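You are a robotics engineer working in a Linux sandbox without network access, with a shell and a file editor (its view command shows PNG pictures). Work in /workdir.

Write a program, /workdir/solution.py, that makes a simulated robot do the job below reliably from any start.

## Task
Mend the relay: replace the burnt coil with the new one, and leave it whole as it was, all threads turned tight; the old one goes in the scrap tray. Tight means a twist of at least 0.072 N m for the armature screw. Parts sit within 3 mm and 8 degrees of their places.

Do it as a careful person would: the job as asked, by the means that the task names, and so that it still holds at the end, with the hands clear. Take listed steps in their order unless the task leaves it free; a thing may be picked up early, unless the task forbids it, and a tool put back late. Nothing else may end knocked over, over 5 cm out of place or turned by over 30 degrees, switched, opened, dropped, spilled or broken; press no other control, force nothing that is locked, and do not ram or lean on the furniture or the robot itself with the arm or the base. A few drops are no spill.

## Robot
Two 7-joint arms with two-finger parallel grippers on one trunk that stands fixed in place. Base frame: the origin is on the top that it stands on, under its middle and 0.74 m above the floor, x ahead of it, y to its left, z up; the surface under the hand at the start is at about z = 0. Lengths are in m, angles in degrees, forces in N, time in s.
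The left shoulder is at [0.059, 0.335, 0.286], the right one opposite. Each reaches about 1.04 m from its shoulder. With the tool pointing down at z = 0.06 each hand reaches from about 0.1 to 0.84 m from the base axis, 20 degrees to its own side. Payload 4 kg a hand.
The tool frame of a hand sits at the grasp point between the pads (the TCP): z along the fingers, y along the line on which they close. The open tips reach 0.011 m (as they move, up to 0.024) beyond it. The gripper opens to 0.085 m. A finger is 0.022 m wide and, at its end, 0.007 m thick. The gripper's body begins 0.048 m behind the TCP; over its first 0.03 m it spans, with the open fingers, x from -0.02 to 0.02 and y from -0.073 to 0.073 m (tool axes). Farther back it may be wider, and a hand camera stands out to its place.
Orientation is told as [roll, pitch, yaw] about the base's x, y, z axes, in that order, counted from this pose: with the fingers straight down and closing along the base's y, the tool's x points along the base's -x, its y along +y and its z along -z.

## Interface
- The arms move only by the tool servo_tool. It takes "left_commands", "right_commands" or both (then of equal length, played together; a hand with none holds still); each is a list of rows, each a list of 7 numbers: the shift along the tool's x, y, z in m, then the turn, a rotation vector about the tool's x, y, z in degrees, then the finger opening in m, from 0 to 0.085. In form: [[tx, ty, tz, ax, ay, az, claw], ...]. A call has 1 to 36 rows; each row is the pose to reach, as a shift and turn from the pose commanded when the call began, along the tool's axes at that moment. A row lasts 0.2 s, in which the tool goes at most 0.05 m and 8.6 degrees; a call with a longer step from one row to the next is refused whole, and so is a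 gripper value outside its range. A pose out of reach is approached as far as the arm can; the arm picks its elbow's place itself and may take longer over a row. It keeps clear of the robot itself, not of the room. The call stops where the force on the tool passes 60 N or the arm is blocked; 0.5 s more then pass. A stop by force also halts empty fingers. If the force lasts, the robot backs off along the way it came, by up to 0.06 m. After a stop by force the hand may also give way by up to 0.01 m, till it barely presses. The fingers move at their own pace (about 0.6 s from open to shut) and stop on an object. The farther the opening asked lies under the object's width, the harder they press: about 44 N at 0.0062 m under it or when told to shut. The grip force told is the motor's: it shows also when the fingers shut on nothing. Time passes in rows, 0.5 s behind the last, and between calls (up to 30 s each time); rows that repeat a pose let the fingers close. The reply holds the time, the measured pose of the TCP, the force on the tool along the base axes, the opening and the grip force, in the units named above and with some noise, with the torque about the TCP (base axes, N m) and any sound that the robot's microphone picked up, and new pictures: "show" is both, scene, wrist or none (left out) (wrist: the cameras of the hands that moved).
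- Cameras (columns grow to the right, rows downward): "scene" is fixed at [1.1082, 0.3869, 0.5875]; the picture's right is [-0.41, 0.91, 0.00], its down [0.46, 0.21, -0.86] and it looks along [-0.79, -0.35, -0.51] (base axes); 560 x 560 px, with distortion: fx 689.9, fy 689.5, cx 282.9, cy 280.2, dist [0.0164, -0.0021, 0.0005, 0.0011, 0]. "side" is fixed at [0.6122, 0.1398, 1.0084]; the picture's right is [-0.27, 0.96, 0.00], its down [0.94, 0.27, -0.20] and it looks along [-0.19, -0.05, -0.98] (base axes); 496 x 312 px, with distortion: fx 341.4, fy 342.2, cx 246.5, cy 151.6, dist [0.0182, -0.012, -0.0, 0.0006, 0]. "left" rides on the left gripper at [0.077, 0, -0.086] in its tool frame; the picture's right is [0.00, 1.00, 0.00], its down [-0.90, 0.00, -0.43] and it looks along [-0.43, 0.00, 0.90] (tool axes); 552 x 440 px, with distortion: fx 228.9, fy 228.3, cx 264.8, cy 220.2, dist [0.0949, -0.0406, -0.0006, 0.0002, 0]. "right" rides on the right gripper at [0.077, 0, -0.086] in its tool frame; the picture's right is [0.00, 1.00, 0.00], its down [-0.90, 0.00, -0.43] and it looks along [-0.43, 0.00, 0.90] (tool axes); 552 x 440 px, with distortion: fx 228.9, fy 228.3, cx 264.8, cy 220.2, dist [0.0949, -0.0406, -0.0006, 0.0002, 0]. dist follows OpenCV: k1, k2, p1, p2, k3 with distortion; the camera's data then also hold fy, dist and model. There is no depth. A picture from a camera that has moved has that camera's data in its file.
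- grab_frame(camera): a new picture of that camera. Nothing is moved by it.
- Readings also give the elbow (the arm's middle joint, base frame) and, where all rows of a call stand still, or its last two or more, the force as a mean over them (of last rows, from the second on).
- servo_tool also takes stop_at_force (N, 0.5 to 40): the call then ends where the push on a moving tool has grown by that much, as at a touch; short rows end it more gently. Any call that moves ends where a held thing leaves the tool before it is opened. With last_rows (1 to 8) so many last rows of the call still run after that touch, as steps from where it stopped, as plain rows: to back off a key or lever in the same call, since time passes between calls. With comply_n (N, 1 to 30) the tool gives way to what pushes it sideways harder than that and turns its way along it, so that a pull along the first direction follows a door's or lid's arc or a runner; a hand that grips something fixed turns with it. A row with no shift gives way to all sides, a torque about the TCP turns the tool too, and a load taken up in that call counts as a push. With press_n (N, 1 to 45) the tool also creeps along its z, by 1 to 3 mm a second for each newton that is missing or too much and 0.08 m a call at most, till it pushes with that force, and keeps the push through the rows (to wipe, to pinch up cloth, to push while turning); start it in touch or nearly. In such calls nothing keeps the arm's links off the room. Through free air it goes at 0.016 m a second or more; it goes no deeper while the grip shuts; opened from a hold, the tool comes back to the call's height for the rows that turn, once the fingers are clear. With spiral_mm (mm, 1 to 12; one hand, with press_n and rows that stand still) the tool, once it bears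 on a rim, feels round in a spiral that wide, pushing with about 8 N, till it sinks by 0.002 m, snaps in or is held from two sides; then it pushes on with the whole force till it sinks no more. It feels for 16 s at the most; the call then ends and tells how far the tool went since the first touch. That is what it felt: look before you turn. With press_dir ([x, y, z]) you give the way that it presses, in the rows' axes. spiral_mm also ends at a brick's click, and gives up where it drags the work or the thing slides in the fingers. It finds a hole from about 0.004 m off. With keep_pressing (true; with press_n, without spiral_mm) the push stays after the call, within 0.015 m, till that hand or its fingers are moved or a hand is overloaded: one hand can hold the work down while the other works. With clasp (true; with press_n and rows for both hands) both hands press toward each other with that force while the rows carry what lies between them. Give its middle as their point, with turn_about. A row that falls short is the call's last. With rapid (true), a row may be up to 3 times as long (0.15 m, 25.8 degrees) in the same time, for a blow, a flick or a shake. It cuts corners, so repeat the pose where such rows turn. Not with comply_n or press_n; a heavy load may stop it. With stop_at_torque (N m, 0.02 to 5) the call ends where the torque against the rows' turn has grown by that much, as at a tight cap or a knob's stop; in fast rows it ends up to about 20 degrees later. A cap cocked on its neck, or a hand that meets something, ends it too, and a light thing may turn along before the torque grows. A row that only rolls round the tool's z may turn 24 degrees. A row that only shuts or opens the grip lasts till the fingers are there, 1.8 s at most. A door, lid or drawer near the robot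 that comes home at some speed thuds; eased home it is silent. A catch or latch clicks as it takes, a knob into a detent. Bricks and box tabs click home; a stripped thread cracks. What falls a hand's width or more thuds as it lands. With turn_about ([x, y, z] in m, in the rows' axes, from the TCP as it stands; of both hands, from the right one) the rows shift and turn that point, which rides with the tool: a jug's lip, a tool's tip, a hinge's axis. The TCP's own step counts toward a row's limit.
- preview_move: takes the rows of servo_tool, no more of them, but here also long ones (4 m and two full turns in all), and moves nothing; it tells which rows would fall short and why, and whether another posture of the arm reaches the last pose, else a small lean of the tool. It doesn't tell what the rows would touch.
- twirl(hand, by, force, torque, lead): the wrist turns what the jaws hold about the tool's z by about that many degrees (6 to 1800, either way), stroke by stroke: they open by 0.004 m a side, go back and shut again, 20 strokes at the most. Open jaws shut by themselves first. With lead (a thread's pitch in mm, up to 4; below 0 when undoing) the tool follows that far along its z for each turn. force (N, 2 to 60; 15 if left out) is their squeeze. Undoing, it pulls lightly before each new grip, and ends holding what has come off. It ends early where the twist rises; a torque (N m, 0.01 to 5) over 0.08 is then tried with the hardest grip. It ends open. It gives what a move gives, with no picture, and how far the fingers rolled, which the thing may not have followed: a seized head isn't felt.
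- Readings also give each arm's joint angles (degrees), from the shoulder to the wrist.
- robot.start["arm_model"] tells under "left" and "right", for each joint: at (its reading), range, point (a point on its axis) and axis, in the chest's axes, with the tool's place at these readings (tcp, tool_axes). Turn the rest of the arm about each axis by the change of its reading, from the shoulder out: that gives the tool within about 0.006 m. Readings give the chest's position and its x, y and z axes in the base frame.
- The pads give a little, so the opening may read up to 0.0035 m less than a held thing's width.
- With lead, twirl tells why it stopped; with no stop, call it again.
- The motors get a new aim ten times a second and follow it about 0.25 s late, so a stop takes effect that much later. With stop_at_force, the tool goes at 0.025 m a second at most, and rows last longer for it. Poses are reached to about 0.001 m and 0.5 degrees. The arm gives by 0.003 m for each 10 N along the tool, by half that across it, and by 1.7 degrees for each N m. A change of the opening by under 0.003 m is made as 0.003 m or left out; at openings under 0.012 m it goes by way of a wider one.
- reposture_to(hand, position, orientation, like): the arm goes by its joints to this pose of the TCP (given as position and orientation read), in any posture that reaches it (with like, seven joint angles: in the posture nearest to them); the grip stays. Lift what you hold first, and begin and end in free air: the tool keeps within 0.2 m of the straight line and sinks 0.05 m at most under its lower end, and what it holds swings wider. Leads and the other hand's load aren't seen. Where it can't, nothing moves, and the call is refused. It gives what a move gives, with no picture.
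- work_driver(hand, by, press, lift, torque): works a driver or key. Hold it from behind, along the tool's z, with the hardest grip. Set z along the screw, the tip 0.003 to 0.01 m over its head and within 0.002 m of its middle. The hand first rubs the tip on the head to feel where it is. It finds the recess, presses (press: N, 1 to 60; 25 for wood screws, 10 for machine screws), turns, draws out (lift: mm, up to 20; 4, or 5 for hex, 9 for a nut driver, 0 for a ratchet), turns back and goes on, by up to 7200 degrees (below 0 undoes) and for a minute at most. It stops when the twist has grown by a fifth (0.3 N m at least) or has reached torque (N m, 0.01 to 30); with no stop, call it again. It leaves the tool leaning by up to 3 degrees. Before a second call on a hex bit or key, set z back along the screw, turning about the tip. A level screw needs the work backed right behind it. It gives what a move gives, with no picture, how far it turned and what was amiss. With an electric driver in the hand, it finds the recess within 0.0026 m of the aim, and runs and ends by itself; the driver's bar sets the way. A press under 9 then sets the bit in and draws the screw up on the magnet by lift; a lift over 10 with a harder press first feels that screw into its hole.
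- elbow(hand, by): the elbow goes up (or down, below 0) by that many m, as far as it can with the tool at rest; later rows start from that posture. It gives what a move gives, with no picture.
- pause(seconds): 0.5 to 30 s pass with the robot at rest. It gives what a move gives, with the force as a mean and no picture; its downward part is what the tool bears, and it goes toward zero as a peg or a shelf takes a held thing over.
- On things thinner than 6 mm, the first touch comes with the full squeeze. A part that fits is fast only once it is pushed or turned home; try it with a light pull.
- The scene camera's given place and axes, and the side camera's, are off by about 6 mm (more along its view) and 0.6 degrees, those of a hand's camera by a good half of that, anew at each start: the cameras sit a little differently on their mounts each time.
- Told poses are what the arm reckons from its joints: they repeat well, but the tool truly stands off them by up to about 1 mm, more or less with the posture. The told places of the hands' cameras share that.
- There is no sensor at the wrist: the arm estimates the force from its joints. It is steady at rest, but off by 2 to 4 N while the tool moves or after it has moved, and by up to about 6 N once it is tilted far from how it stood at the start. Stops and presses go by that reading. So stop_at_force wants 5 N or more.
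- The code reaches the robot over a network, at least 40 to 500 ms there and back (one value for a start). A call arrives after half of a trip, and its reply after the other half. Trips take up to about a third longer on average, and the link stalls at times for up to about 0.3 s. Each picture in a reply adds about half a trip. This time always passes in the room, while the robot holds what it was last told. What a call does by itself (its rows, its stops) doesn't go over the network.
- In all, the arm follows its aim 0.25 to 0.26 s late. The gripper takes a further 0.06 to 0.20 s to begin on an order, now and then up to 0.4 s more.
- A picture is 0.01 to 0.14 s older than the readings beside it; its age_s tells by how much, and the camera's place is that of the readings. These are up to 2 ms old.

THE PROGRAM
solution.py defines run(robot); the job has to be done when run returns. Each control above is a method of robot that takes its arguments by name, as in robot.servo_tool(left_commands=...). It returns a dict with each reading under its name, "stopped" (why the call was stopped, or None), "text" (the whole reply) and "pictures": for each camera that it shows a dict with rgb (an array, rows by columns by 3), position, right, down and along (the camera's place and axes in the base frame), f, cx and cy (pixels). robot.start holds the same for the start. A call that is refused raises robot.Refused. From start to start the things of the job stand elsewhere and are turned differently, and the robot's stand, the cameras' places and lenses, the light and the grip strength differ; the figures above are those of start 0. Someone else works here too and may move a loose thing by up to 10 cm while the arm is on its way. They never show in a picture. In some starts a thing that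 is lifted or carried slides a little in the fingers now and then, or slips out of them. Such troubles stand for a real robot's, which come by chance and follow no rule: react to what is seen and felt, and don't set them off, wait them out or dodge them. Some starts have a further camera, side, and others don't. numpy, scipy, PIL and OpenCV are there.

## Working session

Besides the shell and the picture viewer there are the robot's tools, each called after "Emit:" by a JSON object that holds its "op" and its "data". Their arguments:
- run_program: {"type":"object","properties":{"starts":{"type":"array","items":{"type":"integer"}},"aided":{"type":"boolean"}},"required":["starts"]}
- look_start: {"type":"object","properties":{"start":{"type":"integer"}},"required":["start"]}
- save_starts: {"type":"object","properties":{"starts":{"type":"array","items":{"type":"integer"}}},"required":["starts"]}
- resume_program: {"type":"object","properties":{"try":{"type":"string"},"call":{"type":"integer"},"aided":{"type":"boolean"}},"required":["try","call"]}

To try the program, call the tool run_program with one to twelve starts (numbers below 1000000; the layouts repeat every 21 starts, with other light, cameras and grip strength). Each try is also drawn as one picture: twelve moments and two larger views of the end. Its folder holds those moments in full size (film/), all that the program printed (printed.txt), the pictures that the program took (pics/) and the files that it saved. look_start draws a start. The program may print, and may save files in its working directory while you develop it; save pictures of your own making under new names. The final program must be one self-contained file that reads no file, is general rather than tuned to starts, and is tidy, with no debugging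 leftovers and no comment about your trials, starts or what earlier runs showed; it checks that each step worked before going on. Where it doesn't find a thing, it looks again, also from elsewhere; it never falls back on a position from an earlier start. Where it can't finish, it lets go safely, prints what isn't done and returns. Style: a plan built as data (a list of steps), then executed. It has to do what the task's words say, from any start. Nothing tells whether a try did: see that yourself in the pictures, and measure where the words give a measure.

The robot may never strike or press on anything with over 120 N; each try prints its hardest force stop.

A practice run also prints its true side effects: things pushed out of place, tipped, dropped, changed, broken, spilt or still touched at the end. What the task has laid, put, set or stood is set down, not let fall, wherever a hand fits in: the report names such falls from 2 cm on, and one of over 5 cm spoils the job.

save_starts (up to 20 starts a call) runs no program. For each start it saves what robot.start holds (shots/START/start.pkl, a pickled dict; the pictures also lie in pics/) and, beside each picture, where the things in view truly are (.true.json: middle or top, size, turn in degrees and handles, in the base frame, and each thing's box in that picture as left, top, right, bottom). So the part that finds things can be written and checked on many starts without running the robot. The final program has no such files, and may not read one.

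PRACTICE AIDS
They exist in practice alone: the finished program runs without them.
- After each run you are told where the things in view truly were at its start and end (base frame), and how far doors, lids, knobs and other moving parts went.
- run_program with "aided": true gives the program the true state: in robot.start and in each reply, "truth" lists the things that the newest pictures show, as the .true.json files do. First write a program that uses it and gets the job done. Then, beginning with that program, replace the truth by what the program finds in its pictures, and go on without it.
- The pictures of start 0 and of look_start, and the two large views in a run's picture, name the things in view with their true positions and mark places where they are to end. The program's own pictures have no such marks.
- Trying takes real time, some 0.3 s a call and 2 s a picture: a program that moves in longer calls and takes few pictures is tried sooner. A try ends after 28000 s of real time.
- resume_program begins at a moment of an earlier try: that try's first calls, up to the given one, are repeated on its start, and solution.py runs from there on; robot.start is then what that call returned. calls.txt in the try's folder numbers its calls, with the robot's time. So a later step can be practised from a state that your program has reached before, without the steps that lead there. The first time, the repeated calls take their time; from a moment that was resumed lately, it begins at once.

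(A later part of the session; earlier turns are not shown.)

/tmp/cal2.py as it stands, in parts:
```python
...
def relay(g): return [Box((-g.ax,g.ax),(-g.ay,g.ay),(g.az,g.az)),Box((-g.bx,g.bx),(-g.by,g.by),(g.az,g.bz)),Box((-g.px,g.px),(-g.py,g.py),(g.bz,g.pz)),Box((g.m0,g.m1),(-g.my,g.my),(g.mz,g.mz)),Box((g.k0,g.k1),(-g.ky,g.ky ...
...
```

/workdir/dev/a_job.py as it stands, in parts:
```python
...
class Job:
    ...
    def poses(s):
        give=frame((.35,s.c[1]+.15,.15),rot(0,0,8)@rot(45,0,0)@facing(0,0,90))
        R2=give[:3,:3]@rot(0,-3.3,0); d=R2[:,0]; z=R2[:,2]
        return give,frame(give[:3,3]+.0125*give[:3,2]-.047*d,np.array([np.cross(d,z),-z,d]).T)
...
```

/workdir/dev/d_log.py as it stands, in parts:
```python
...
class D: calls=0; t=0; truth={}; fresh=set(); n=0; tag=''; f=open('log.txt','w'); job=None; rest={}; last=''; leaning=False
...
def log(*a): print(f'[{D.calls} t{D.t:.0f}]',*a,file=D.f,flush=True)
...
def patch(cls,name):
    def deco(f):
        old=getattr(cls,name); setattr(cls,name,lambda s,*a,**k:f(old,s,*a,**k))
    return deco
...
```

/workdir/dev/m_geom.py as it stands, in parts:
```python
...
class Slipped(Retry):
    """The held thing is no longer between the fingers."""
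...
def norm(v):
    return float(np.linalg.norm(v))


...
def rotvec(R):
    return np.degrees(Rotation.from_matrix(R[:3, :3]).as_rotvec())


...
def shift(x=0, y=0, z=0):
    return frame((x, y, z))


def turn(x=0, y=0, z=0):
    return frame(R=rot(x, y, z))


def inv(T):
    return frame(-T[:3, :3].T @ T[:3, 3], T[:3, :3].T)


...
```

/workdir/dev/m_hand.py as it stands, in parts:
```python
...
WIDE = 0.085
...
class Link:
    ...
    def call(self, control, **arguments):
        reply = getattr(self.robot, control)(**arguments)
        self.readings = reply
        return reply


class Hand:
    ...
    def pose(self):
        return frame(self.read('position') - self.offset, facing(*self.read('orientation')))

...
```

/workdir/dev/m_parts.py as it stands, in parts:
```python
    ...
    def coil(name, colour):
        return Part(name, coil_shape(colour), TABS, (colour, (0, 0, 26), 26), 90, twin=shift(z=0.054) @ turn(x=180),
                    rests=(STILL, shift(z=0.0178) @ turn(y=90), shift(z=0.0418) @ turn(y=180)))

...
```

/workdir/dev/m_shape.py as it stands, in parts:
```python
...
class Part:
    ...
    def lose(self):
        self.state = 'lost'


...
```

```bash
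cd /workdir; grep -h "TRY\|STOP" runs/078_*/log.txt | cut -c1-260; awk '/^\[33[0-9] /{p=1} /^\[46[0-9] /{p=0} p' runs/075_start113/log.txt | grep -v " match \| search " | cut -c1-200 | head -60;  grep -A12 "^\[74[0-3] " runs/075_start113/log.txt | cut -c1-200 | head -30; echo; grep -B14 -A22 "^\[331 .*TROUBLE" runs/075_start118/log.txt | cut -c1-200; grep tabs runs/075_start118/log.txt
```

```text
[3 t1319] TRY [0.5032, -0.2918, 0.4648] [21.9, -8.1, 1.7, 99.9, -152.0, -54.2, -57.8]
[4 t1324] TRY [0.5848, -0.0542, 0.5294] [20.8, 0.0, 0.7, 104.8, -74.5, 14.9, -30.6]
[5 t1329] TRY [0.4199, -0.2903, 0.4198] [7.0, 6.5, 1.3, 78.9, -0.4, 94.5, -6.0]
[338 t884]  close left True 0.036 [-1.8, 2.6, 0.7] [0.1, 0.3, -139.7] q [ 10.  40.   1. 110.  -1.  30. -49.]
[339 t886] INHAND coil left [-0.71 -0.45  5.9 ] belief [-1.48  0.    5.03] yaw 40.0 tilt 0 z 0.034
[340 t890] SLIDE coil left [-5.63 -6.37 45.65] belief [-1.48  0.    5.03] yaw 0.0 tilt 49 z 0.099
[340 t890] TROUBLE Slipped the new coil slipped from the left hand ['fit_coil:1716', 'bring:1482', 'hover:1473', 'carry:1469', 'move:260', 'play:252', 'send:221', 'check_hold:216']
[340 t890] == recover
[342 t894] == fit_coil
[359 t935] AT coil [0.522, 0.227, 0.021] yaw -66.0 tilt 180
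[359 t935]  close left True 0.0356 [0.8, 0.5, 1.0] [0.2, -29.8, 113.9] q [25. 58.  0. 76. 20. 71. 30.]
[360 t937] INHAND coil left [-1.34  0.62  8.14] belief [-2.07  0.    6.94] yaw -66.0 tilt 180 z 0.033
[361 t938]  spot new coil [465.21 225.26  19.1 ] 135
[367 t956]  lower new coil -0.6 [476.5 235.3] q [  90.   79.   56.  120.    6.   15. -110.] err [-0.12 -1.03 -0.55] yaw 0.9 tilt 90/90
[368 t958] AT coil [0.48, 0.24, 0.018] yaw 46.0 tilt 90
[382 t986]  close left True 0.0341 [-0.5, -0.6, 0.8] [0.3, -30.3, -134.5] q [ -4.  54.  -1.  86. -21.  65. -29.]
[383 t988] INHAND coil left [-8.74 -0.58 16.57] belief [-8.8   0.   15.52] yaw 168.0 tilt 90 z 0.03
[384 t989]  spot new coil [480.   240.05   1.3 ] 135
[389 t1004]  lower new coil -1.3 [472.9 234. ] q [  92.   79.   60.  122.   -5.   14. -100.] err [-0.74 -0.58 -0.08] yaw -0.1 tilt 0/1
[390 t1005] AT coil [0.48, 0.241, 0.021] yaw -135.0 tilt 0
[396 t1022]  tabs 098_ready_coil 0.302 true side 0
[400 t1032]  tabs 099_ready_coil 0.273 true side 89
[413 t1061]  close left True 0.036 [-0.1, 0.3, 1.0] [-0.1, -0.1, 134.8] q [ 11.  40.  -1. 110.   1.  30.  32.]
[414 t1063] INHAND coil left [-0.34  0.08  5.5 ] belief [0.91 0.   4.34] yaw -135.0 tilt 0 z 0.034
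[420 t1078]  lower new coil 7.2 [505.6  70.1] q [ 37.  43.  11.  91. -10.  47. -22.] err [0.51 0.11 1.46] yaw -0.1 tilt 0/0
[421 t1096] TEXT ['the left tool went since the first touch: [0.0006, -0.0007, -0.0001]']
[421 t1096]  press 8 {'spiral_mm': 4} [506.5  69.3  65.7] [-4.2, 2.2, 10.0]
[422 t1097]  press 12 {} [506.6  69.4  65.7] [-3.5, 1.9, 10.4]
[423 t1098]  seen high 104_seen_too_high 7.086738034044367 7.144532941766555 err [ 0.56  0.05 -5.79] yaw 0.0 tilt 0/0
[423 t1098] TROUBLE Retry the new coil does not go into its socket ['fit_coil:1723']
[423 t1098] == recover
[424 t1100]  spot new coil [480.   260.05   1.3 ] 45
[432 t1117]  lower new coil 0.0 [479.6 260.8] q [  7.  40.  -3. 111.   4.  29.  32.] err [1.26 0.13 1.27] yaw 0.1 tilt 0/1
[433 t1119] AT coil [0.48, 0.261, 0.021] yaw -135.0 tilt 0
[435 t1122] == fit_coil
[447 t1147]  close left True 0.036 [-0.6, 2.0, -0.1] [0.4, 0.0, -134.8] q [ 10.  40.   1. 111.  -2.  29. -52.]
[448 t1149] INHAND coil left [-0.71 -0.19  6.1 ] belief [-1.03  0.    4.84] yaw -135.0 tilt 0 z 0.033
[454 t1165]  lower new coil 0.3 [507.5  70.3] q [ 24.  45.  -9.  90.   9.  46. -38.] err [0.46 0.29 1.56] yaw 0.3 tilt 0/0
[455 t1167]  press 12 {} [507.6  70.   59.4] [-6.1, 2.5, 11.0]
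[456 t1169] AT coil [0.506, 0.07, 0.053] yaw -180.0 tilt 0
[458 t1172] == fit_armature
[740 t1805]  close left True 0.0553 [0.5, 0.3, -0.5] [-0.4, 0.1, 178.9] q [ 7. 49.  1. 80. -0. 51. -5.]
[741 t1807] INHAND relay cover left [-0.75  0.21 14.2 ] belief [-0.33  0.   14.83] yaw 179.0 tilt 0 z 0.049
[742 t1812] SLIDE relay cover left [-0.65 -0.45 27.4 ] belief [-0.33  0.   14.83] yaw 180.0 tilt 1 z 0.13
[747 t1822]  lower cover 12.7 [501.   69.8] q [ 31.  41.   1.  90.  -1.  49. -30.] err [ 0.72 -0.2  12.27] yaw -0.0 tilt 0/1
[748 t1840] TEXT ['the left tool went since the first touch: [-0.0005, 0.0022, -0.0006]']
[748 t1840]  press 8 {'spiral_mm': 5} [500.2  72.   88.2] [1.3, -10.1, 7.7]
[748 t1840] TROUBLE Retry the cover does not go over the relay ['fit_cover:1889']
[748 t1840] == recover
[748 t1840]  spot cover [620.   270.05   1.3 ] 0
[756 t1856]  lower cover 12.1 [620.3 270.7] q [ 6. 48.  1. 79. -0. 53. -5.] err [ 0.94 -0.27 12.67] yaw -0.1 tilt 0/0
[756 t1856]  spot cover [580.   230.05   1.3 ] 0
[761 t1864]  lower cover 12.7 [580.5 230.5] q [ 11.  45.   0.  87.  -1.  48. -10.] err [ 0.14  0.4  13.28] yaw -0.1 tilt 0/1
[762 t1865] AT relay cover [0.58, 0.23, 0.036] yaw -180.0 tilt 0
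[764 t1868]  match cover parked 171_release 0.66 d [-2.21 -0.72  0.  ] err [-2.07 -0.33  0.75] yaw 1.0 tilt 0/0
[764 t1868] == fit_cover

[308 t859]  lower burnt coil -0.0 [201.5 -28.3] q [ 70.  35.   2. 118.  -4.  28. -78.] err [ 0.74 -0.24  0.06] yaw 0.2 tilt 0/0
[309 t861] AT burnt coil [0.201, -0.028, 0.025] yaw -167.0 tilt 0
[311 t864]  match burnt coil parked 069_release 0.66 d [ 0.17 -0.13  0.  ] err [ 0.55 -0.66  0.08] yaw 0.2 tilt 0/0
[311 t864] == fit_coil
[315 t875]  match new coil parked 070_pick 0.64 d [0.91 1.61 0.  ] err [0.45 0.01 0.41] yaw -1.0 tilt 0/0
[316 t880]  match new coil parked 071_pick 0.76 d [ 0.06 -0.15  0.  ] err [ 0.5  -0.14  0.41] yaw -0.1 tilt 0/0
[322 t892]  match new coil parked 072_pick 0.81 d [0.02 0.24 0.  ] err [0.52 0.1  0.41] yaw 0.2 tilt 0/0
[323 t894]  close left True 0.0359 [-1.1, -1.4, 0.5] [0.3, -0.1, 134.7] q [  9.  40.  -1. 110.   1.  30.  36.]
[324 t896] INHAND coil left [-0.98  0.55  4.9 ] belief [-0.41  0.    4.78] yaw -135.0 tilt 0 z 0.034
[328 t908]  lower new coil 37.1 [507.3  70.7] q [ 38.  41.  13.  89. -12.  51. -20.] err [-0.13 -0.33  0.42] yaw -0.1 tilt 0/0
[329 t928] TEXT ['the left tool went since the first touch: [-0.0009, -0.0004, 0.0]']
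[329 t928]  press 8 {'spiral_mm': 4} [506.3  69.6  65.3] [12.3, 3.9, 5.2]
[330 t930]  press 12 {} [506.2  69.6  65.3] [10.3, 4.7, 10.6]
[331 t931]  seen high 074_seen_too_high 7.789421688809729 7.055262111210311 err [ 1.25  0.52 -6.64] yaw -0.8 tilt 0/0
[331 t931] TROUBLE Retry the new coil does not go into its socket ['fit_coil:1723']
[331 t931] == recover
[332 t932]  spot new coil [480.   260.5    0.45] 135
[340 t952]  lower new coil 0.2 [479.6 260.7] q [ 22.  41.  19. 111. -23.  32. -33.] err [ 0.31 -0.58  0.52] yaw 0.0 tilt 0/2
[341 t953] AT coil [0.48, 0.261, 0.021] yaw -45.0 tilt 0
[343 t957]  match new coil parked 077_release 0.65 d [1.  0.5 0. ] err [ 0.31 -0.08  0.37] yaw -2.1 tilt 0/0
[343 t957] == fit_coil
[347 t966]  match new coil parked 078_pick 0.64 d [0.44 0.   0.  ] err [ 0.75 -0.08  0.37] yaw -2.1 tilt 0/0
[348 t971]  match new coil parked 079_pick 0.74 d [-0.18  0.1   0.  ] err [0.57 0.02 0.37] yaw -0.2 tilt 0/0
[354 t982]  match new coil parked 080_pick 0.78 d [-0.35  0.21  0.  ] err [0.22 0.23 0.37] yaw -0.3 tilt 0/0
[355 t985]  close left True 0.0359 [-1.0, -1.4, 0.5] [0.1, -0.2, 135.2] q [ 10.  40.   1. 110.  -1.  30.  36.]
[356 t987] INHAND coil left [-0.97  0.41  5.7 ] belief [-0.98  0.    5.23] yaw -45.0 tilt 0 z 0.033
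[361 t1007]  lower new coil -0.1 [507.8  69.9] q [ 38.  44.  12.  90. -12.  47. -20.] err [ 0.8  -0.09  0.27] yaw 0.1 tilt 0/0
[362 t1009]  press 12 {} [507.8  69.8  58.5] [-6.2, 0.5, 11.2]
[363 t1012] AT coil [0.506, 0.07, 0.053] yaw 0.0 tilt 0
[365 t1015]  match new coil fitted 082_release 0.69 d [-0.2  -0.58  0.  ] err [ 1.05 -0.06  0.36] yaw 0.2 tilt 0/0
[365 t1015] == fit_armature
[369 t1030]  match armature parked 083_pick 0.82 d [-0.67  0.22  0.  ] err [ 0.75  0.15 -0.24] yaw 0.2 tilt 0/0
[370 t1035]  match armature parked 084_pick 0.87 d [-0.13  0.15  0.  ] err [ 1.29  0.08 -0.24] yaw 0.3 tilt 0/0
[376 t1046]  match armature parked 085_pick 0.86 d [-0.29 -0.07  0.  ] err [ 1.13 -0.15 -0.24] yaw 0.4 tilt 0/0
[379 t1053]  close left True 0.0221 [-0.8, -0.3, 0.2] [0.0, 0.2, 0.3] q [  3.  35. -10. 128.  17.  19. 153.]
[379 t1053]  hole 085_pick 0.48 [2.  1.7]
[380 t1055] INHAND relay armature left [ 7.53 -0.06 20.03] belief [ 5.81  0.   19.47] yaw -179.0 tilt 0 z 0.018
[263 t743]  tabs 058_ready_coil 0.479 true side 0
[267 t754]  tabs 059_ready_coil 0.392 true side 89
```

```bash
cd /workdir && for p in cover armature "new coil" "burnt coil" screw; do echo "## $p"; for f in $(grep -l "Slipped the $p" runs/0[2-7]*/log.txt); do d=$(dirname $f); echo "$d $(grep -m1 -A3 "Slipped the $p" $f | grep -E ' AT |SCREW' | cut -c1-90 | tr '\n' ' ') | $(grep -m1 -E 'mended|Not done' $d/printed.txt | cut -c1-40)"; done; done; ls -d runs/0[2-7]*/log.txt | wc -l
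```

```text
## cover
runs/031_start47 [54 t202] AT relay cover [0.556, 0.295, 0.028] yaw 171.0 tilt 90  | Not done: take the cover off; measure th
runs/035_start42 [561 t1360] AT relay cover [0.519, 0.153, 0.036] yaw 180.0 tilt 0  | Not done: snap the cover on; take the ha
runs/038_start7  | Not done: snap the cover on; take the ha
runs/039_start1 [23 t116] AT relay cover [0.526, 0.148, 0.033] yaw -173.0 tilt 97  | Not done: take the cover off; measure th
runs/075_start111 [675 t1624] AT relay cover [0.545, 0.24, 0.028] yaw -174.0 tilt 90  | Not done: snap the cover on; take the ha
runs/075_start119 [584 t1449] AT relay cover [0.583, 0.308, 0.028] yaw 73.0 tilt 90  | Not done: snap the cover on; take the ha
## armature
runs/031_start49 [354 t980] AT relay armature [0.48, 0.149, 0.007] yaw -156.0 tilt 0  | Not done: put the armature on; tighten t
runs/031_start61 [689 t1889] AT relay armature [0.528, 0.18, 0.007] yaw 174.0 tilt 0  | Not done: put the armature on; tighten t
runs/032_start45 [267 t706] AT relay armature [0.491, 0.165, 0.007] yaw -39.0 tilt 180  | Not done: take the armature off; put the
runs/032_start54 [618 t1503] AT relay armature [0.39, 0.209, 0.007] yaw 180.0 tilt 0  | The relay is mended.
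runs/047_start80 [570 t1437] AT relay armature [0.402, 0.182, 0.007] yaw -179.0 tilt 180  | Not done: put the armature on; tighten t
runs/049_start73 [47 t1498] AT relay armature [0.49, 0.154, 0.007] yaw 174.0 tilt 0  | Not done: put the armature on; take the 
runs/054_start97 [315 t750] AT relay armature [0.529, 0.143, 0.007] yaw -171.0 tilt 0  | The relay is mended.
## new coil
runs/032_start54 [514 t1287] AT coil [0.511, 0.216, 0.021] yaw -161.0 tilt 0  | The relay is mended.
runs/032_start61 [639 t1818] AT coil [0.483, 0.181, 0.021] yaw 56.0 tilt 0  | The relay is mended.
runs/044_start64 [385 t1004] AT coil [0.487, 0.175, 0.021] yaw 155.0 tilt 0  | The relay is mended.
runs/044_start65 [243 t658] AT coil [0.677, 0.163, 0.021] yaw 58.0 tilt 0  | The relay is mended.
runs/047_start76 [277 t718] AT coil [0.635, 0.102, 0.018] yaw -95.0 tilt 92  | The relay is mended.
runs/047_start88 [375 t944] AT coil [0.495, 0.304, 0.021] yaw 44.0 tilt 0  | Not done: tighten the armature screw; pu
runs/051_start93 [271 t693] AT coil [0.527, 0.237, 0.021] yaw -118.0 tilt 0  | The relay is mended.
runs/054_start103 [277 t720] AT coil [0.693, 0.108, 0.033] yaw 69.0 tilt 16  | The relay is mended.
runs/075_start113  | The relay is mended.
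## burnt coil
## screw
153
```

```bash
cd /workdir && cut -c1-240 dev/x_cover.py; echo ----; cut -c1-240 dev/x_arm.py; echo ---; cut -c1-240 dev/x_screw.py; for n in 036 037 038 039 040 041 042 043 044 045 046 048 049 050 052 053; do echo "$n: $(ls -d runs/${n}_* | wc -l) $(cat runs/${n}_*/printed.txt | grep -c mended) $(tail -n 3 $(ls -d runs/${n}_* | head -1)/solution.py | cut -c1-80 | tr '\n' '|')"; done
```

```text
# ---- development only: let the cover fall in some way, then mend that
def _drop_cover(job):
    if D.tag: return
    L,c=job.left,job.cover; job.lift(c)
    rng=np.random.default_rng(int(abs(job.relay.pose[0,3])*1e6)%9973); kind=rng.integers(3)
    x,y=job.relay.pose[:2,3]
    p=(rng.uniform(.45,.62),y+rng.uniform(.14,.18),0.075)
    job.carry(L,down(p,180))
    while True:
        G=frame((p[0],p[1],(.12,.075,.16)[kind]),rot(0,0,rng.uniform(-30,30))@rot(0,-60,0)@facing(0,0,(90,180,-90)[kind]))
        if L.reaches(G) and L.reaches(at_height(G,.17)): break
    L.move(at_height(L.pose,.17)); L.travel(at_height(G,.17)); L.move(G)
    D.tag='dropped'; log('DROP',kind); L.let_go(); c.lose(); L.back_off(.1)
PLAN=[PLAN[0],('drop',_drop_cover),PLAN[1],PLAN[-2],PLAN[-1]]
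MOST_SETBACKS=9
----

# ---- development only: let the armature fall in some way, then mend that
def _drop_arm(job):
    if D.tag: return
    L,c=job.left,job.armature; job.lift(c)
    rng=np.random.default_rng(int(abs(job.relay.pose[0,3])*1e6)%9973); kind=rng.integers(3)
    x,y=job.relay.pose[:2,3]
    p=(x+rng.uniform(-.02,.04),y+rng.uniform(.1,.13),0.075)
    job.carry(L,down(p,180))
    while True:
        G=frame((p[0],p[1],(.1,.1,.13)[kind]),rot(0,0,rng.uniform(-30,10))@rot(0,-rng.uniform(55,65),0)@facing(0,0,(90,180,-90)[kind]))
        if L.reaches(G) and L.reaches(at_height(G,.17)): break
    L.move(at_height(L.pose,.17)); L.travel(at_height(G,.17)); L.move(G)
    D.tag='dropped'; log('DROP',kind); L.let_go(); c.lose(); L.back_off(.1)
PLAN=PLAN[:5]+[('drop',_step('drop',_drop_arm)),PLAN[6],PLAN[9],PLAN[-1]]
MOST_SETBACKS=6
---
def go(j):
    L,A=j.left,j.armature; L.opening,L.room=0,.045
    L.take(A,HELD); hole=apply(j.relay.pose,(-.025,0,0))
    def head(standing=False):
        v=L.look(); t=D.truth['armature screw']; near=hole+(0,0,.0885) if standing else apply(A.pose,(-.033,0,.0058))
        s,p=screw_head(v,near,MODEL); return s,p,t
    def line(tag,standing=True):
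        s,p,t=head(standing); o=(p-hole)*1e3; h=(L.pose-g)[:3,3]*1e3
        log('SC',tag,f"hand {h[0]:.1f} {h[1]:.1f} {h[2]:.1f} | {s:.2f} screw {o[0]:.1f} {o[1]:.1f} {((t['centre']-hole)*1e3).round()[:2]} foot {t['foot_top_z'][0]*1e3:.0f} tilt {t['tilt']} yaw {t['yaw']:.0f}"); return t
    def rel(ways): L.send([frame(L.pose[:3,:3].T@w) for w in ways])
    seat=j.seat(A); g=seat@inv(L.held); j.carry(L,g); Z=vec(0,0,1)
    for dx,dy in TRIALS:
        L.move(shift(z=.02)@g,shift(z=.0085)@g,step=.003,rest=1)
        for n in range(7):
            s,p,t=head(); e=(hole+(dx/1e3,dy/1e3,0)-p)*(1,1,0); e[2]=g[2,3]+.0085-L.pose[2,3]
            if norm(e[:2])<.00025 and abs(e[2])<.001: break
            rel([.8*e+Z*h*.001 for h in(3,6,6,5,4,3,2,1,0)])
        at=L.pose; L.slide(-.004,.001); d=(L.pose-at)[:2,3]*1e3; o=(p-hole)[:2]*1e3
        t=line(f"n{n} at {o[0]+d[0]:.1f} {o[1]+d[1]:.1f} drift {norm(d):.1f} tilt {t['tilt']} yaw {t['yaw']:.0f} ->")
        if norm((t['centre']-hole)[:2])>.003 and t['tilt']<20:
            for F in (6,10,15,22):
                L.press(F); t=line(f'  press {F}')
                if L.pose[2,3]<g[2,3]+.0015: break
        if t['tilt']>20:
            for _ in range(4): L.slide(.003,.001); t=line('  up',False)
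            if t['tilt']>20: return
        L.slide(.016,.002)
TRIALS=[(r*a,r*b) for r in(0,.5,1.,1.5) for a,b in((1,0),(-1,0),(0,1),(0,-1),(.7,-.7),(-.7,.7))]
036: 8 0     L.move(at_height(L.pose,.17)); L.travel(at_height(G,.17)); L.move(G)|    D.tag='dropped'; log('DROP',kind); L.let_go(); c.lose(); L.back_off(.1)|PLAN=[PLAN[0],('drop',_drop_cover),PLAN[1],PLAN[-2],PLAN[-1]]|
037: 6 0 PLAN=[PLAN[0],('drop',_drop_cover),PLAN[1],PLAN[-2],PLAN[-1]]|MOST_SETBACKS=9|def print(*a,old=print): old(str(a[0])[:90],*a[1:]) if str(a[0]).startswith(('No|
038: 6 3     D.tag='dropped'; log('DROP',kind); L.let_go(); c.lose(); L.back_off(.1)|PLAN=[PLAN[0],('drop',_drop_cover),PLAN[1],PLAN[-2],PLAN[-1]]|MOST_SETBACKS=9|
039: 6 0     D.tag='dropped'; log('DROP',kind); L.let_go(); c.lose(); L.back_off(.1)|PLAN=PLAN[:5]+[('drop',_step('drop',_drop_arm)),PLAN[6],PLAN[9],PLAN[-1]]|MOST_SETBACKS=6|
040: 1 1     MOST_SETBACKS=6|    keep=[s for s in PLAN if s[0] in KEEP]|    PLAN[:]=keep; carry_on(job,0)|
041: 1 0     MOST_SETBACKS=6|    keep=[s for s in PLAN if s[0] in KEEP]|    PLAN[:]=keep; carry_on(job,0)|
042: 1 0     MOST_SETBACKS=6|    keep=[s for s in PLAN if s[0] in KEEP]|    PLAN[:]=keep; carry_on(job,0)|
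043: 1 0     MOST_SETBACKS=6|    keep=[s for s in PLAN if s[0] in KEEP]|    PLAN[:]=keep; carry_on(job,0)|
044: 9 8     old(robot); log('END',{n:(t['centre'],t['yaw'],t['tilt']) for n,t in D.truth|def print(*a,old=print,**k):|    if k or str(a[0]).startswith(('Not','The','calls')): old(*a,**k)|
045: 1 0     MOST_SETBACKS=6|    keep=[s for s in PLAN if s[0] in KEEP]|    PLAN[:]=keep; carry_on(job,0)|
046: 1 1     MOST_SETBACKS=8|    keep=[s for s in PLAN if s[0] in KEEP]|    PLAN[:]=keep; carry_on(job,0)|
048: 1 0     job.driver_out=False|    job.tip_armature()|    PLAN[:]=[s for s in PLAN if s[0] in ('put the armature on','take the hands c|
049: 1 0     MOST_SETBACKS=4|    job.driver_out=False|    PLAN[:]=[('tip',_step('tip',once))]+[s for s in PLAN if s[0] in ('put the ar|
050: 1 1     MOST_SETBACKS=4|    job.driver_out=False|    PLAN[:]=[('tip',_step('tip',once))]+[s for s in PLAN if s[0] in ('put the ar|
052: 1 0         job.set_down(left); say('parked')|        job.tip_armature(); say('tipped')|    except Exception as e: log('EXC',repr(e),traceback.format_exc()[-600:])|
053: 1 0             left.send([frame(left.pose[:3,:3].T@(0,-.00025*k,0)) for k in (1,2,3|        left.slide(.01,.001); say('up')|    except Exception as e: log('EXC',repr(e),traceback.format_exc()[-600:])|
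```

```bash
cd /workdir && cat > dev/x_drop.py <<'EOF'

# ---- development only: open the fingers on the way, to practise picking things up again
D.rng=None; D.carries={}
@patch(Hand,'play')
def _(old,s,poses,*a,**k):
    names=[f.name for f in traceback.extract_stack()]
    if not(s.part and 'carry' in names and norm((poses[-1]-s.pose)[:2,3])>.06 and s.part.name in DROPS): return old(s,poses,*a,**k)
    j=D.job; D.rng=D.rng or np.random.default_rng(int(abs(j.relay.pose[0,3]+j.coil.pose[1,3])*1e7)%99991); rng=D.rng
    key=s.part.name,any(n in names for n in('fit_cover','fit_armature','fit_coil'))
    near=min(norm((p-j.relay.pose)[:2,3]) for p in(poses[0],poses[-1]))<.04
    if key in D.carries or not near: return old(s,poses,*a,**k)
    D.carries[key]=rng.random()<DROPS[s.part.name][key[1]] or key[1] and not D.carries.get((key[0],False))
    if not D.carries[key]: return old(s,poses,*a,**k)
    n=int(rng.integers(len(poses)//6,len(poses)-3)); part=s.part; way=poses[:n]; tail=poses[n:n+3]
    roll=rng.choice([0,1,1])*rng.choice([-1,1])*rng.uniform(30,50)*(norm((poses[n]-j.relay.pose)[:2,3])>.05)
    if roll:
        def tilted(p,u): return shift(z=.02*min(3*u,1))@p@turn(x=roll*u)
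        way=way+[tilted(poses[n-1],u) for u in np.linspace(0,1,9)]; tail=[tilted(p,1) for p in tail]
    log('DROP',part.name,n,len(poses),'roll',round(roll),(poses[n]-j.relay.pose)[:3,3]*1e3)
    m=max(len(way)-6,0); old(s,way[:m]); base=way[m-1] if m else s.pose
    rows=[[float(v) for v in(*(inv(base)@T)[:3,3],*rotvec(inv(base)@T),o)] for T,o in[(T,0) for T in way[m:]]+[(T,min(s.width+.025,WIDE)) for T in tail+tail[-1:]*2]]
    s.link.call('servo_tool',left_commands=rows); part.pose=s.pose@s.held; s.part=None; part.lose()
    raise Slipped(f'the {part.name} was dropped')
EOF
cat > dev/x_dc.py <<'EOF'
DROPS={'cover':(1,1)}
PLAN=[PLAN[0],PLAN[1],PLAN[-2],PLAN[-1]]
MOST_SETBACKS=9
EOF
./mk d_log.py x_drop.py x_dc.py
```

```text
2386 solution.py
smoke ok
```

Emit:
{"op": "run_program", "data": {"starts": [0,2,3,4,5,8,9,10,12,13,111,119], "aided": true}}

```text
start 0: the program ran to its end; ended at 518 s after 163 calls; force stops 0; side effects: none; picture: runs/079_start0/film.png
truly, at the start (base frame, m): coil middle [0.709, 0.01, 0.029], turned -149.0 degrees; relay armature middle [0.452, 0.07, 0.084], turned -180.0 degrees; armature screw middle [0.425, 0.07, 0.077], turned -180.0 degrees; relay cover middle [0.45, 0.07, 0.06], turned -180.0 degrees; burnt coil middle [0.456, 0.07, 0.053], turned -180.0 degrees; scrap tray top [0.221, -0.025, 0.004], turned 161.0 degrees; leaflet middle [0.414, -0.254, 0.133], turned -177.0 degrees; cross screwdriver middle [0.232, 0.132, 0.015], turned 0.0 degrees; scrap tray middle [0.221, -0.025, 0.015], turned 161.0 degrees
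truly, at the end (base frame, m): coil middle [0.709, 0.01, 0.029], turned -149.0 degrees; relay armature middle [0.452, 0.07, 0.084], turned -180.0 degrees; armature screw middle [0.425, 0.07, 0.077], turned -180.0 degrees; relay cover middle [0.45, 0.07, 0.06], turned 0.0 degrees; burnt coil middle [0.456, 0.07, 0.053], turned -180.0 degrees; scrap tray top [0.221, -0.025, 0.004], turned 161.0 degrees; leaflet middle [0.414, -0.254, 0.133], turned -177.0 degrees
The relay is mended.
calls 163 time 517.8

start 2: the program ran to its end; ended at 783 s after 226 calls; force stops 0; side effects: none; picture: runs/079_start2/film.png
truly, at the start (base frame, m): coil middle [0.681, 0.166, 0.021], turned 48.0 degrees; relay armature middle [0.502, 0.07, 0.084], turned 180.0 degrees; armature screw middle [0.475, 0.07, 0.077], turned 180.0 degrees; relay cover middle [0.5, 0.07, 0.06], turned 180.0 degrees; burnt coil middle [0.506, 0.07, 0.053], turned 180.0 degrees; scrap tray top [0.242, -0.063, 0.004], turned -178.0 degrees; leaflet middle [0.59, -0.188, 0.133], turned -177.0 degrees; scrap tray middle [0.242, -0.063, 0.015], turned -178.0 degrees; cross screwdriver middle [0.23, 0.053, 0.015], turned -6.0 degrees; kitting board middle [0.78, 0.03, 0.008], turned 180.0 degrees
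truly, at the end (base frame, m): coil middle [0.681, 0.166, 0.021], turned 48.0 degrees; relay armature middle [0.502, 0.07, 0.084], turned 180.0 degrees; armature screw middle [0.475, 0.07, 0.077], turned 180.0 degrees; relay cover middle [0.62, 0.269, 0.036], turned 90.0 degrees; burnt coil middle [0.506, 0.07, 0.053], turned 180.0 degrees; scrap tray top [0.242, -0.063, 0.004], turned -178.0 degrees; kitting board middle [0.78, 0.03, 0.008], turned 180.0 degrees; leaflet middle [0.59, -0.188, 0.133], turned -177.0 degrees
Not done: snap the cover on; take the hands clear
calls 226 time 782.5

start 3: the program ran to its end; ended at 445 s after 164 calls; force stops 0; side effects: none; picture: runs/079_start3/film.png
truly, at the start (base frame, m): coil middle [0.825, 0.22, 0.029], turned -122.0 degrees; relay armature middle [0.552, 0.07, 0.084], turned 180.0 degrees; armature screw middle [0.525, 0.07, 0.077], turned 180.0 degrees; relay cover middle [0.55, 0.07, 0.06], turned 180.0 degrees; burnt coil middle [0.556, 0.07, 0.053], turned 180.0 degrees; scrap tray top [0.28, -0.044, 0.004], turned 174.0 degrees; leaflet middle [0.654, -0.182, 0.133], turned -161.0 degrees; scrap tray middle [0.28, -0.044, 0.015], turned 174.0 degrees; cross screwdriver middle [0.243, 0.083, 0.015], turned -11.0 degrees
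truly, at the end (base frame, m): coil middle [0.825, 0.22, 0.029], turned -122.0 degrees; relay armature middle [0.552, 0.07, 0.084], turned 180.0 degrees; armature screw middle [0.525, 0.07, 0.077], turned 180.0 degrees; relay cover middle [0.55, 0.07, 0.06], turned 0.0 degrees; burnt coil middle [0.556, 0.07, 0.053], turned 180.0 degrees; scrap tray top [0.28, -0.044, 0.004], turned 174.0 degrees; leaflet middle [0.654, -0.182, 0.133], turned -161.0 degrees
The relay is mended.
calls 164 time 445.0

start 4: the program ran to its end; ended at 190 s after 67 calls; force stops 0; side effects: none; picture: runs/079_start4/film.png
truly, at the start (base frame, m): coil middle [0.864, 0.262, 0.024], turned 140.0 degrees; relay armature middle [0.552, 0.12, 0.084], turned 180.0 degrees; relay cover middle [0.55, 0.12, 0.06], turned 180.0 degrees; burnt coil middle [0.556, 0.12, 0.053], turned 180.0 degrees; scrap tray top [0.31, -0.008, 0.004], turned -167.0 degrees; cross screwdriver middle [0.332, 0.174, 0.015], turned -36.0 degrees; scrap tray middle [0.31, -0.008, 0.015], turned -167.0 degrees; leaflet middle [0.669, -0.081, 0.133], turned 176.0 degrees
truly, at the end (base frame, m): coil middle [0.864, 0.262, 0.024], turned 140.0 degrees; relay armature middle [0.552, 0.12, 0.084], turned 180.0 degrees; armature screw middle [0.525, 0.12, 0.077], turned 180.0 degrees; relay cover middle [0.553, 0.148, 0.089], turned 180.0 degrees; burnt coil middle [0.556, 0.119, 0.053], turned 180.0 degrees; scrap tray top [0.31, -0.008, 0.004], turned -167.0 degrees; leaflet middle [0.669, -0.081, 0.133], turned 176.0 degrees; cross screwdriver middle [0.332, 0.174, 0.015], turned -36.0 degrees; kitting board middle [0.78, 0.163, 0.008], turned -166.0 degrees; scrap tray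 middle [0.31, -0.008, 0.015], turned -167.0 degrees
Not done: take the cover off; snap the cover on; take the hands clear
calls 67 time 189.8

start 5: the program ran to its end; ended at 625 s after 199 calls; force stops 0; side effects: none; picture: runs/079_start5/film.png
truly, at the start (base frame, m): coil middle [0.692, 0.152, 0.029], turned 61.0 degrees; relay armature middle [0.502, 0.12, 0.084], turned 180.0 degrees; armature screw middle [0.475, 0.12, 0.077], turned 180.0 degrees; relay cover middle [0.5, 0.12, 0.06], turned 180.0 degrees; burnt coil middle [0.506, 0.12, 0.053], turned 180.0 degrees; scrap tray top [0.229, -0.014, 0.004], turned -163.0 degrees; scrap tray middle [0.229, -0.014, 0.015], turned -163.0 degrees; leaflet middle [0.63, -0.154, 0.133], turned 163.0 degrees
truly, at the end (base frame, m): coil middle [0.692, 0.152, 0.029], turned 61.0 degrees; relay armature middle [0.502, 0.12, 0.084], turned 180.0 degrees; armature screw middle [0.475, 0.12, 0.077], turned 180.0 degrees; relay cover middle [0.5, 0.12, 0.06], turned 0.0 degrees; burnt coil middle [0.506, 0.12, 0.053], turned 180.0 degrees; scrap tray top [0.229, -0.014, 0.004], turned -163.0 degrees; leaflet middle [0.63, -0.154, 0.133], turned 163.0 degrees
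The relay is mended.
calls 199 time 624.8

start 8: the program ran to its end; ended at 605 s after 224 calls; force stops 0; side effects: none; picture: runs/079_start8/film.png
truly, at the start (base frame, m): coil middle [0.764, 0.204, 0.024], turned 30.0 degrees; relay armature middle [0.502, 0.07, 0.084], turned 180.0 degrees; armature screw middle [0.475, 0.07, 0.077], turned 180.0 degrees; relay cover middle [0.5, 0.07, 0.06], turned 180.0 degrees; burnt coil middle [0.506, 0.07, 0.053], turned 180.0 degrees; scrap tray top [0.238, -0.035, 0.004], turned 150.0 degrees; leaflet middle [0.572, -0.239, 0.133], turned -166.0 degrees; cross screwdriver middle [0.31, 0.224, 0.015], turned -34.0 degrees; scrap tray middle [0.238, -0.035, 0.015], turned 150.0 degrees
truly, at the end (base frame, m): coil middle [0.764, 0.204, 0.024], turned 30.0 degrees; relay armature middle [0.502, 0.07, 0.084], turned 180.0 degrees; armature screw middle [0.475, 0.07, 0.077], turned 180.0 degrees; relay cover middle [0.502, 0.069, 0.068], turned -10.0 degrees; burnt coil middle [0.506, 0.07, 0.053], turned 178.0 degrees; scrap tray top [0.238, -0.035, 0.004], turned 150.0 degrees; cross screwdriver middle [0.31, 0.224, 0.015], turned -34.0 degrees; leaflet middle [0.572, -0.239, 0.133], turned -166.0 degrees; scrap tray middle [0.238, -0.035, 0.015], turned 150.0 degrees; kitting board middle [0.805, 0.122, 0.008], turned -156.0 degrees
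Not done: snap the cover on; take the hands clear
calls 224 time 604.8

start 9: the program ran to its end; ended at 366 s after 135 calls; force stops 0; side effects: none; picture: runs/079_start9/film.png
truly, at the start (base frame, m): coil middle [0.79, 0.258, 0.021], turned -97.0 degrees; relay armature middle [0.402, 0.07, 0.084], turned 180.0 degrees; armature screw middle [0.375, 0.07, 0.077], turned 180.0 degrees; relay cover middle [0.4, 0.07, 0.06], turned 180.0 degrees; burnt coil middle [0.406, 0.07, 0.053], turned 180.0 degrees; scrap tray top [0.14, 0.002, 0.004], turned 166.0 degrees; leaflet middle [0.406, -0.237, 0.133], turned -165.0 degrees; scrap tray middle [0.14, 0.002, 0.015], turned 166.0 degrees; cross screwdriver middle [0.167, 0.129, 0.015], turned -12.0 degrees
truly, at the end (base frame, m): coil middle [0.79, 0.258, 0.021], turned -97.0 degrees; relay armature middle [0.402, 0.07, 0.084], turned 180.0 degrees; armature screw middle [0.375, 0.07, 0.077], turned 180.0 degrees; relay cover middle [0.4, 0.07, 0.06], turned 180.0 degrees; burnt coil middle [0.406, 0.07, 0.053], turned 180.0 degrees; scrap tray top [0.14, 0.002, 0.004], turned 166.0 degrees; leaflet middle [0.406, -0.237, 0.133], turned -165.0 degrees
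The relay is mended.
calls 135 time 366.1

start 10: the program ran to its end; ended at 552 s after 157 calls; force stops 0; side effects: none; picture: runs/079_start10/film.png
truly, at the start (base frame, m): coil middle [0.647, -0.001, 0.029], turned -1.0 degrees; relay armature middle [0.502, 0.07, 0.084], turned 180.0 degrees; armature screw middle [0.475, 0.07, 0.077], turned 180.0 degrees; relay cover middle [0.5, 0.07, 0.06], turned 180.0 degrees; burnt coil middle [0.506, 0.07, 0.053], turned 180.0 degrees; scrap tray top [0.195, -0.072, 0.004], turned 177.0 degrees; leaflet middle [0.494, -0.228, 0.133], turned 177.0 degrees; cross screwdriver middle [0.286, 0.162, 0.015], turned 32.0 degrees; scrap tray middle [0.195, -0.072, 0.015], turned 177.0 degrees
truly, at the end (base frame, m): coil middle [0.647, -0.001, 0.029], turned -1.0 degrees; relay armature middle [0.502, 0.07, 0.084], turned 180.0 degrees; armature screw middle [0.475, 0.07, 0.077], turned 180.0 degrees; relay cover middle [0.794, 0.191, 0.032], turned 44.0 degrees; burnt coil middle [0.506, 0.07, 0.053], turned 178.0 degrees; scrap tray top [0.195, -0.072, 0.004], turned 177.0 degrees; cross screwdriver middle [0.286, 0.162, 0.015], turned 32.0 degrees; leaflet middle [0.494, -0.228, 0.133], turned 177.0 degrees; scrap tray middle [0.195, -0.072, 0.015], turned 177.0 degrees
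Not done: snap the cover on; take the hands clear
calls 157 time 551.6

start 12: the program ran to its end; ended at 260 s after 52 calls; force stops 0; side effects: none; picture: runs/079_start12/film.png
truly, at the start (base frame, m): coil middle [0.753, 0.167, 0.029], turned 152.0 degrees; relay armature middle [0.452, 0.07, 0.084], turned 180.0 degrees; armature screw middle [0.425, 0.07, 0.077], turned 180.0 degrees; relay cover middle [0.45, 0.07, 0.06], turned 180.0 degrees; burnt coil middle [0.456, 0.07, 0.053], turned 180.0 degrees; scrap tray top [0.135, 0.002, 0.004], turned -175.0 degrees; leaflet middle [0.402, -0.194, 0.133], turned 173.0 degrees; cross screwdriver middle [0.201, 0.111, 0.015], turned 11.0 degrees; kitting board middle [0.661, 0.1, 0.008], turned 170.0 degrees; scrap tray middle [0.135, 0.002, 0.015], turned -175.0 degrees
truly, at the end (base frame, m): coil middle [0.753, 0.167, 0.029], turned 152.0 degrees; relay armature middle [0.452, 0.07, 0.084], turned 180.0 degrees; armature screw middle [0.425, 0.07, 0.077], turned 180.0 degrees; relay cover middle [0.524, 0.12, 0.053], turned -139.0 degrees; burnt coil middle [0.456, 0.07, 0.053], turned 180.0 degrees; scrap tray top [0.135, 0.002, 0.004], turned -175.0 degrees; leaflet middle [0.402, -0.194, 0.133], turned 173.0 degrees; cross screwdriver middle [0.201, 0.111, 0.015], turned 11.0 degrees; kitting board middle [0.661, 0.1, 0.008], turned 170.0 degrees
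Not done: take the cover off; snap the cover on; take the hands clear
calls 52 time 259.7

start 13: the program ran to its end; ended at 514 s after 184 calls; force stops 0; side effects: none; picture: runs/079_start13/film.png
truly, at the start (base frame, m): coil middle [0.593, 0.078, 0.024], turned -111.0 degrees; relay armature middle [0.502, 0.07, 0.084], turned -180.0 degrees; armature screw middle [0.475, 0.07, 0.077], turned -180.0 degrees; relay cover middle [0.5, 0.07, 0.06], turned -180.0 degrees; burnt coil middle [0.506, 0.07, 0.053], turned -180.0 degrees; scrap tray top [0.187, -0.031, 0.004], turned -167.0 degrees; leaflet middle [0.481, -0.242, 0.133], turned 170.0 degrees; cross screwdriver middle [0.314, 0.136, 0.015], turned 29.0 degrees; scrap tray middle [0.187, -0.031, 0.015], turned -167.0 degrees
truly, at the end (base frame, m): coil middle [0.593, 0.078, 0.024], turned -111.0 degrees; relay armature middle [0.502, 0.07, 0.084], turned -180.0 degrees; armature screw middle [0.475, 0.07, 0.077], turned -180.0 degrees; relay cover middle [0.5, 0.07, 0.06], turned -180.0 degrees; burnt coil middle [0.506, 0.07, 0.053], turned -180.0 degrees; scrap tray top [0.187, -0.031, 0.004], turned -167.0 degrees; leaflet middle [0.481, -0.242, 0.133], turned 170.0 degrees; cross screwdriver middle [0.314, 0.136, 0.015], turned 29.0 degrees
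The relay is mended.
calls 184 time 513.5

start 111: the program ran to its end; ended at 523 s after 174 calls; force stops 0; side effects: none; picture: runs/079_start111/film.png
truly, at the start (base frame, m): coil middle [0.691, 0.05, 0.021], turned -112.0 degrees; relay armature middle [0.552, 0.07, 0.084], turned 180.0 degrees; armature screw middle [0.525, 0.07, 0.077], turned 180.0 degrees; relay cover middle [0.55, 0.07, 0.06], turned 180.0 degrees; burnt coil middle [0.556, 0.07, 0.053], turned 180.0 degrees; scrap tray top [0.232, 0.01, 0.004], turned -170.0 degrees; leaflet middle [0.436, -0.235, 0.133], turned -168.0 degrees; cross screwdriver middle [0.314, 0.207, 0.015], turned 15.0 degrees; scrap tray middle [0.232, 0.01, 0.015], turned -170.0 degrees
truly, at the end (base frame, m): coil middle [0.691, 0.05, 0.021], turned -112.0 degrees; relay armature middle [0.552, 0.07, 0.084], turned 180.0 degrees; armature screw middle [0.525, 0.07, 0.077], turned 180.0 degrees; relay cover middle [0.55, 0.07, 0.06], turned 180.0 degrees; burnt coil middle [0.556, 0.07, 0.053], turned 180.0 degrees; scrap tray top [0.232, 0.01, 0.004], turned -170.0 degrees; leaflet middle [0.436, -0.235, 0.133], turned -168.0 degrees; cross screwdriver middle [0.314, 0.207, 0.015], turned 15.0 degrees
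The relay is mended.
calls 174 time 522.5

start 119: the program ran to its end; ended at 492 s after 159 calls; force stops 0; side effects: none; picture: runs/079_start119/film.png
truly, at the start (base frame, m): coil middle [0.624, 0.076, 0.021], turned 51.0 degrees; relay armature middle [0.502, 0.07, 0.084], turned 180.0 degrees; armature screw middle [0.475, 0.07, 0.077], turned 180.0 degrees; relay cover middle [0.5, 0.07, 0.06], turned 180.0 degrees; burnt coil middle [0.506, 0.07, 0.053], turned 180.0 degrees; scrap tray top [0.288, -0.022, 0.004], turned -164.0 degrees; leaflet middle [0.458, -0.235, 0.133], turned -175.0 degrees; scrap tray middle [0.288, -0.022, 0.015], turned -164.0 degrees
truly, at the end (base frame, m): coil middle [0.624, 0.076, 0.021], turned 51.0 degrees; relay armature middle [0.502, 0.07, 0.084], turned 180.0 degrees; armature screw middle [0.475, 0.07, 0.077], turned 180.0 degrees; relay cover middle [0.5, 0.07, 0.06], turned 179.0 degrees; burnt coil middle [0.506, 0.07, 0.053], turned 180.0 degrees; scrap tray top [0.288, -0.022, 0.004], turned -164.0 degrees; leaflet middle [0.458, -0.235, 0.133], turned -175.0 degrees
The relay is mended.
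calls 159 time 492.1
```

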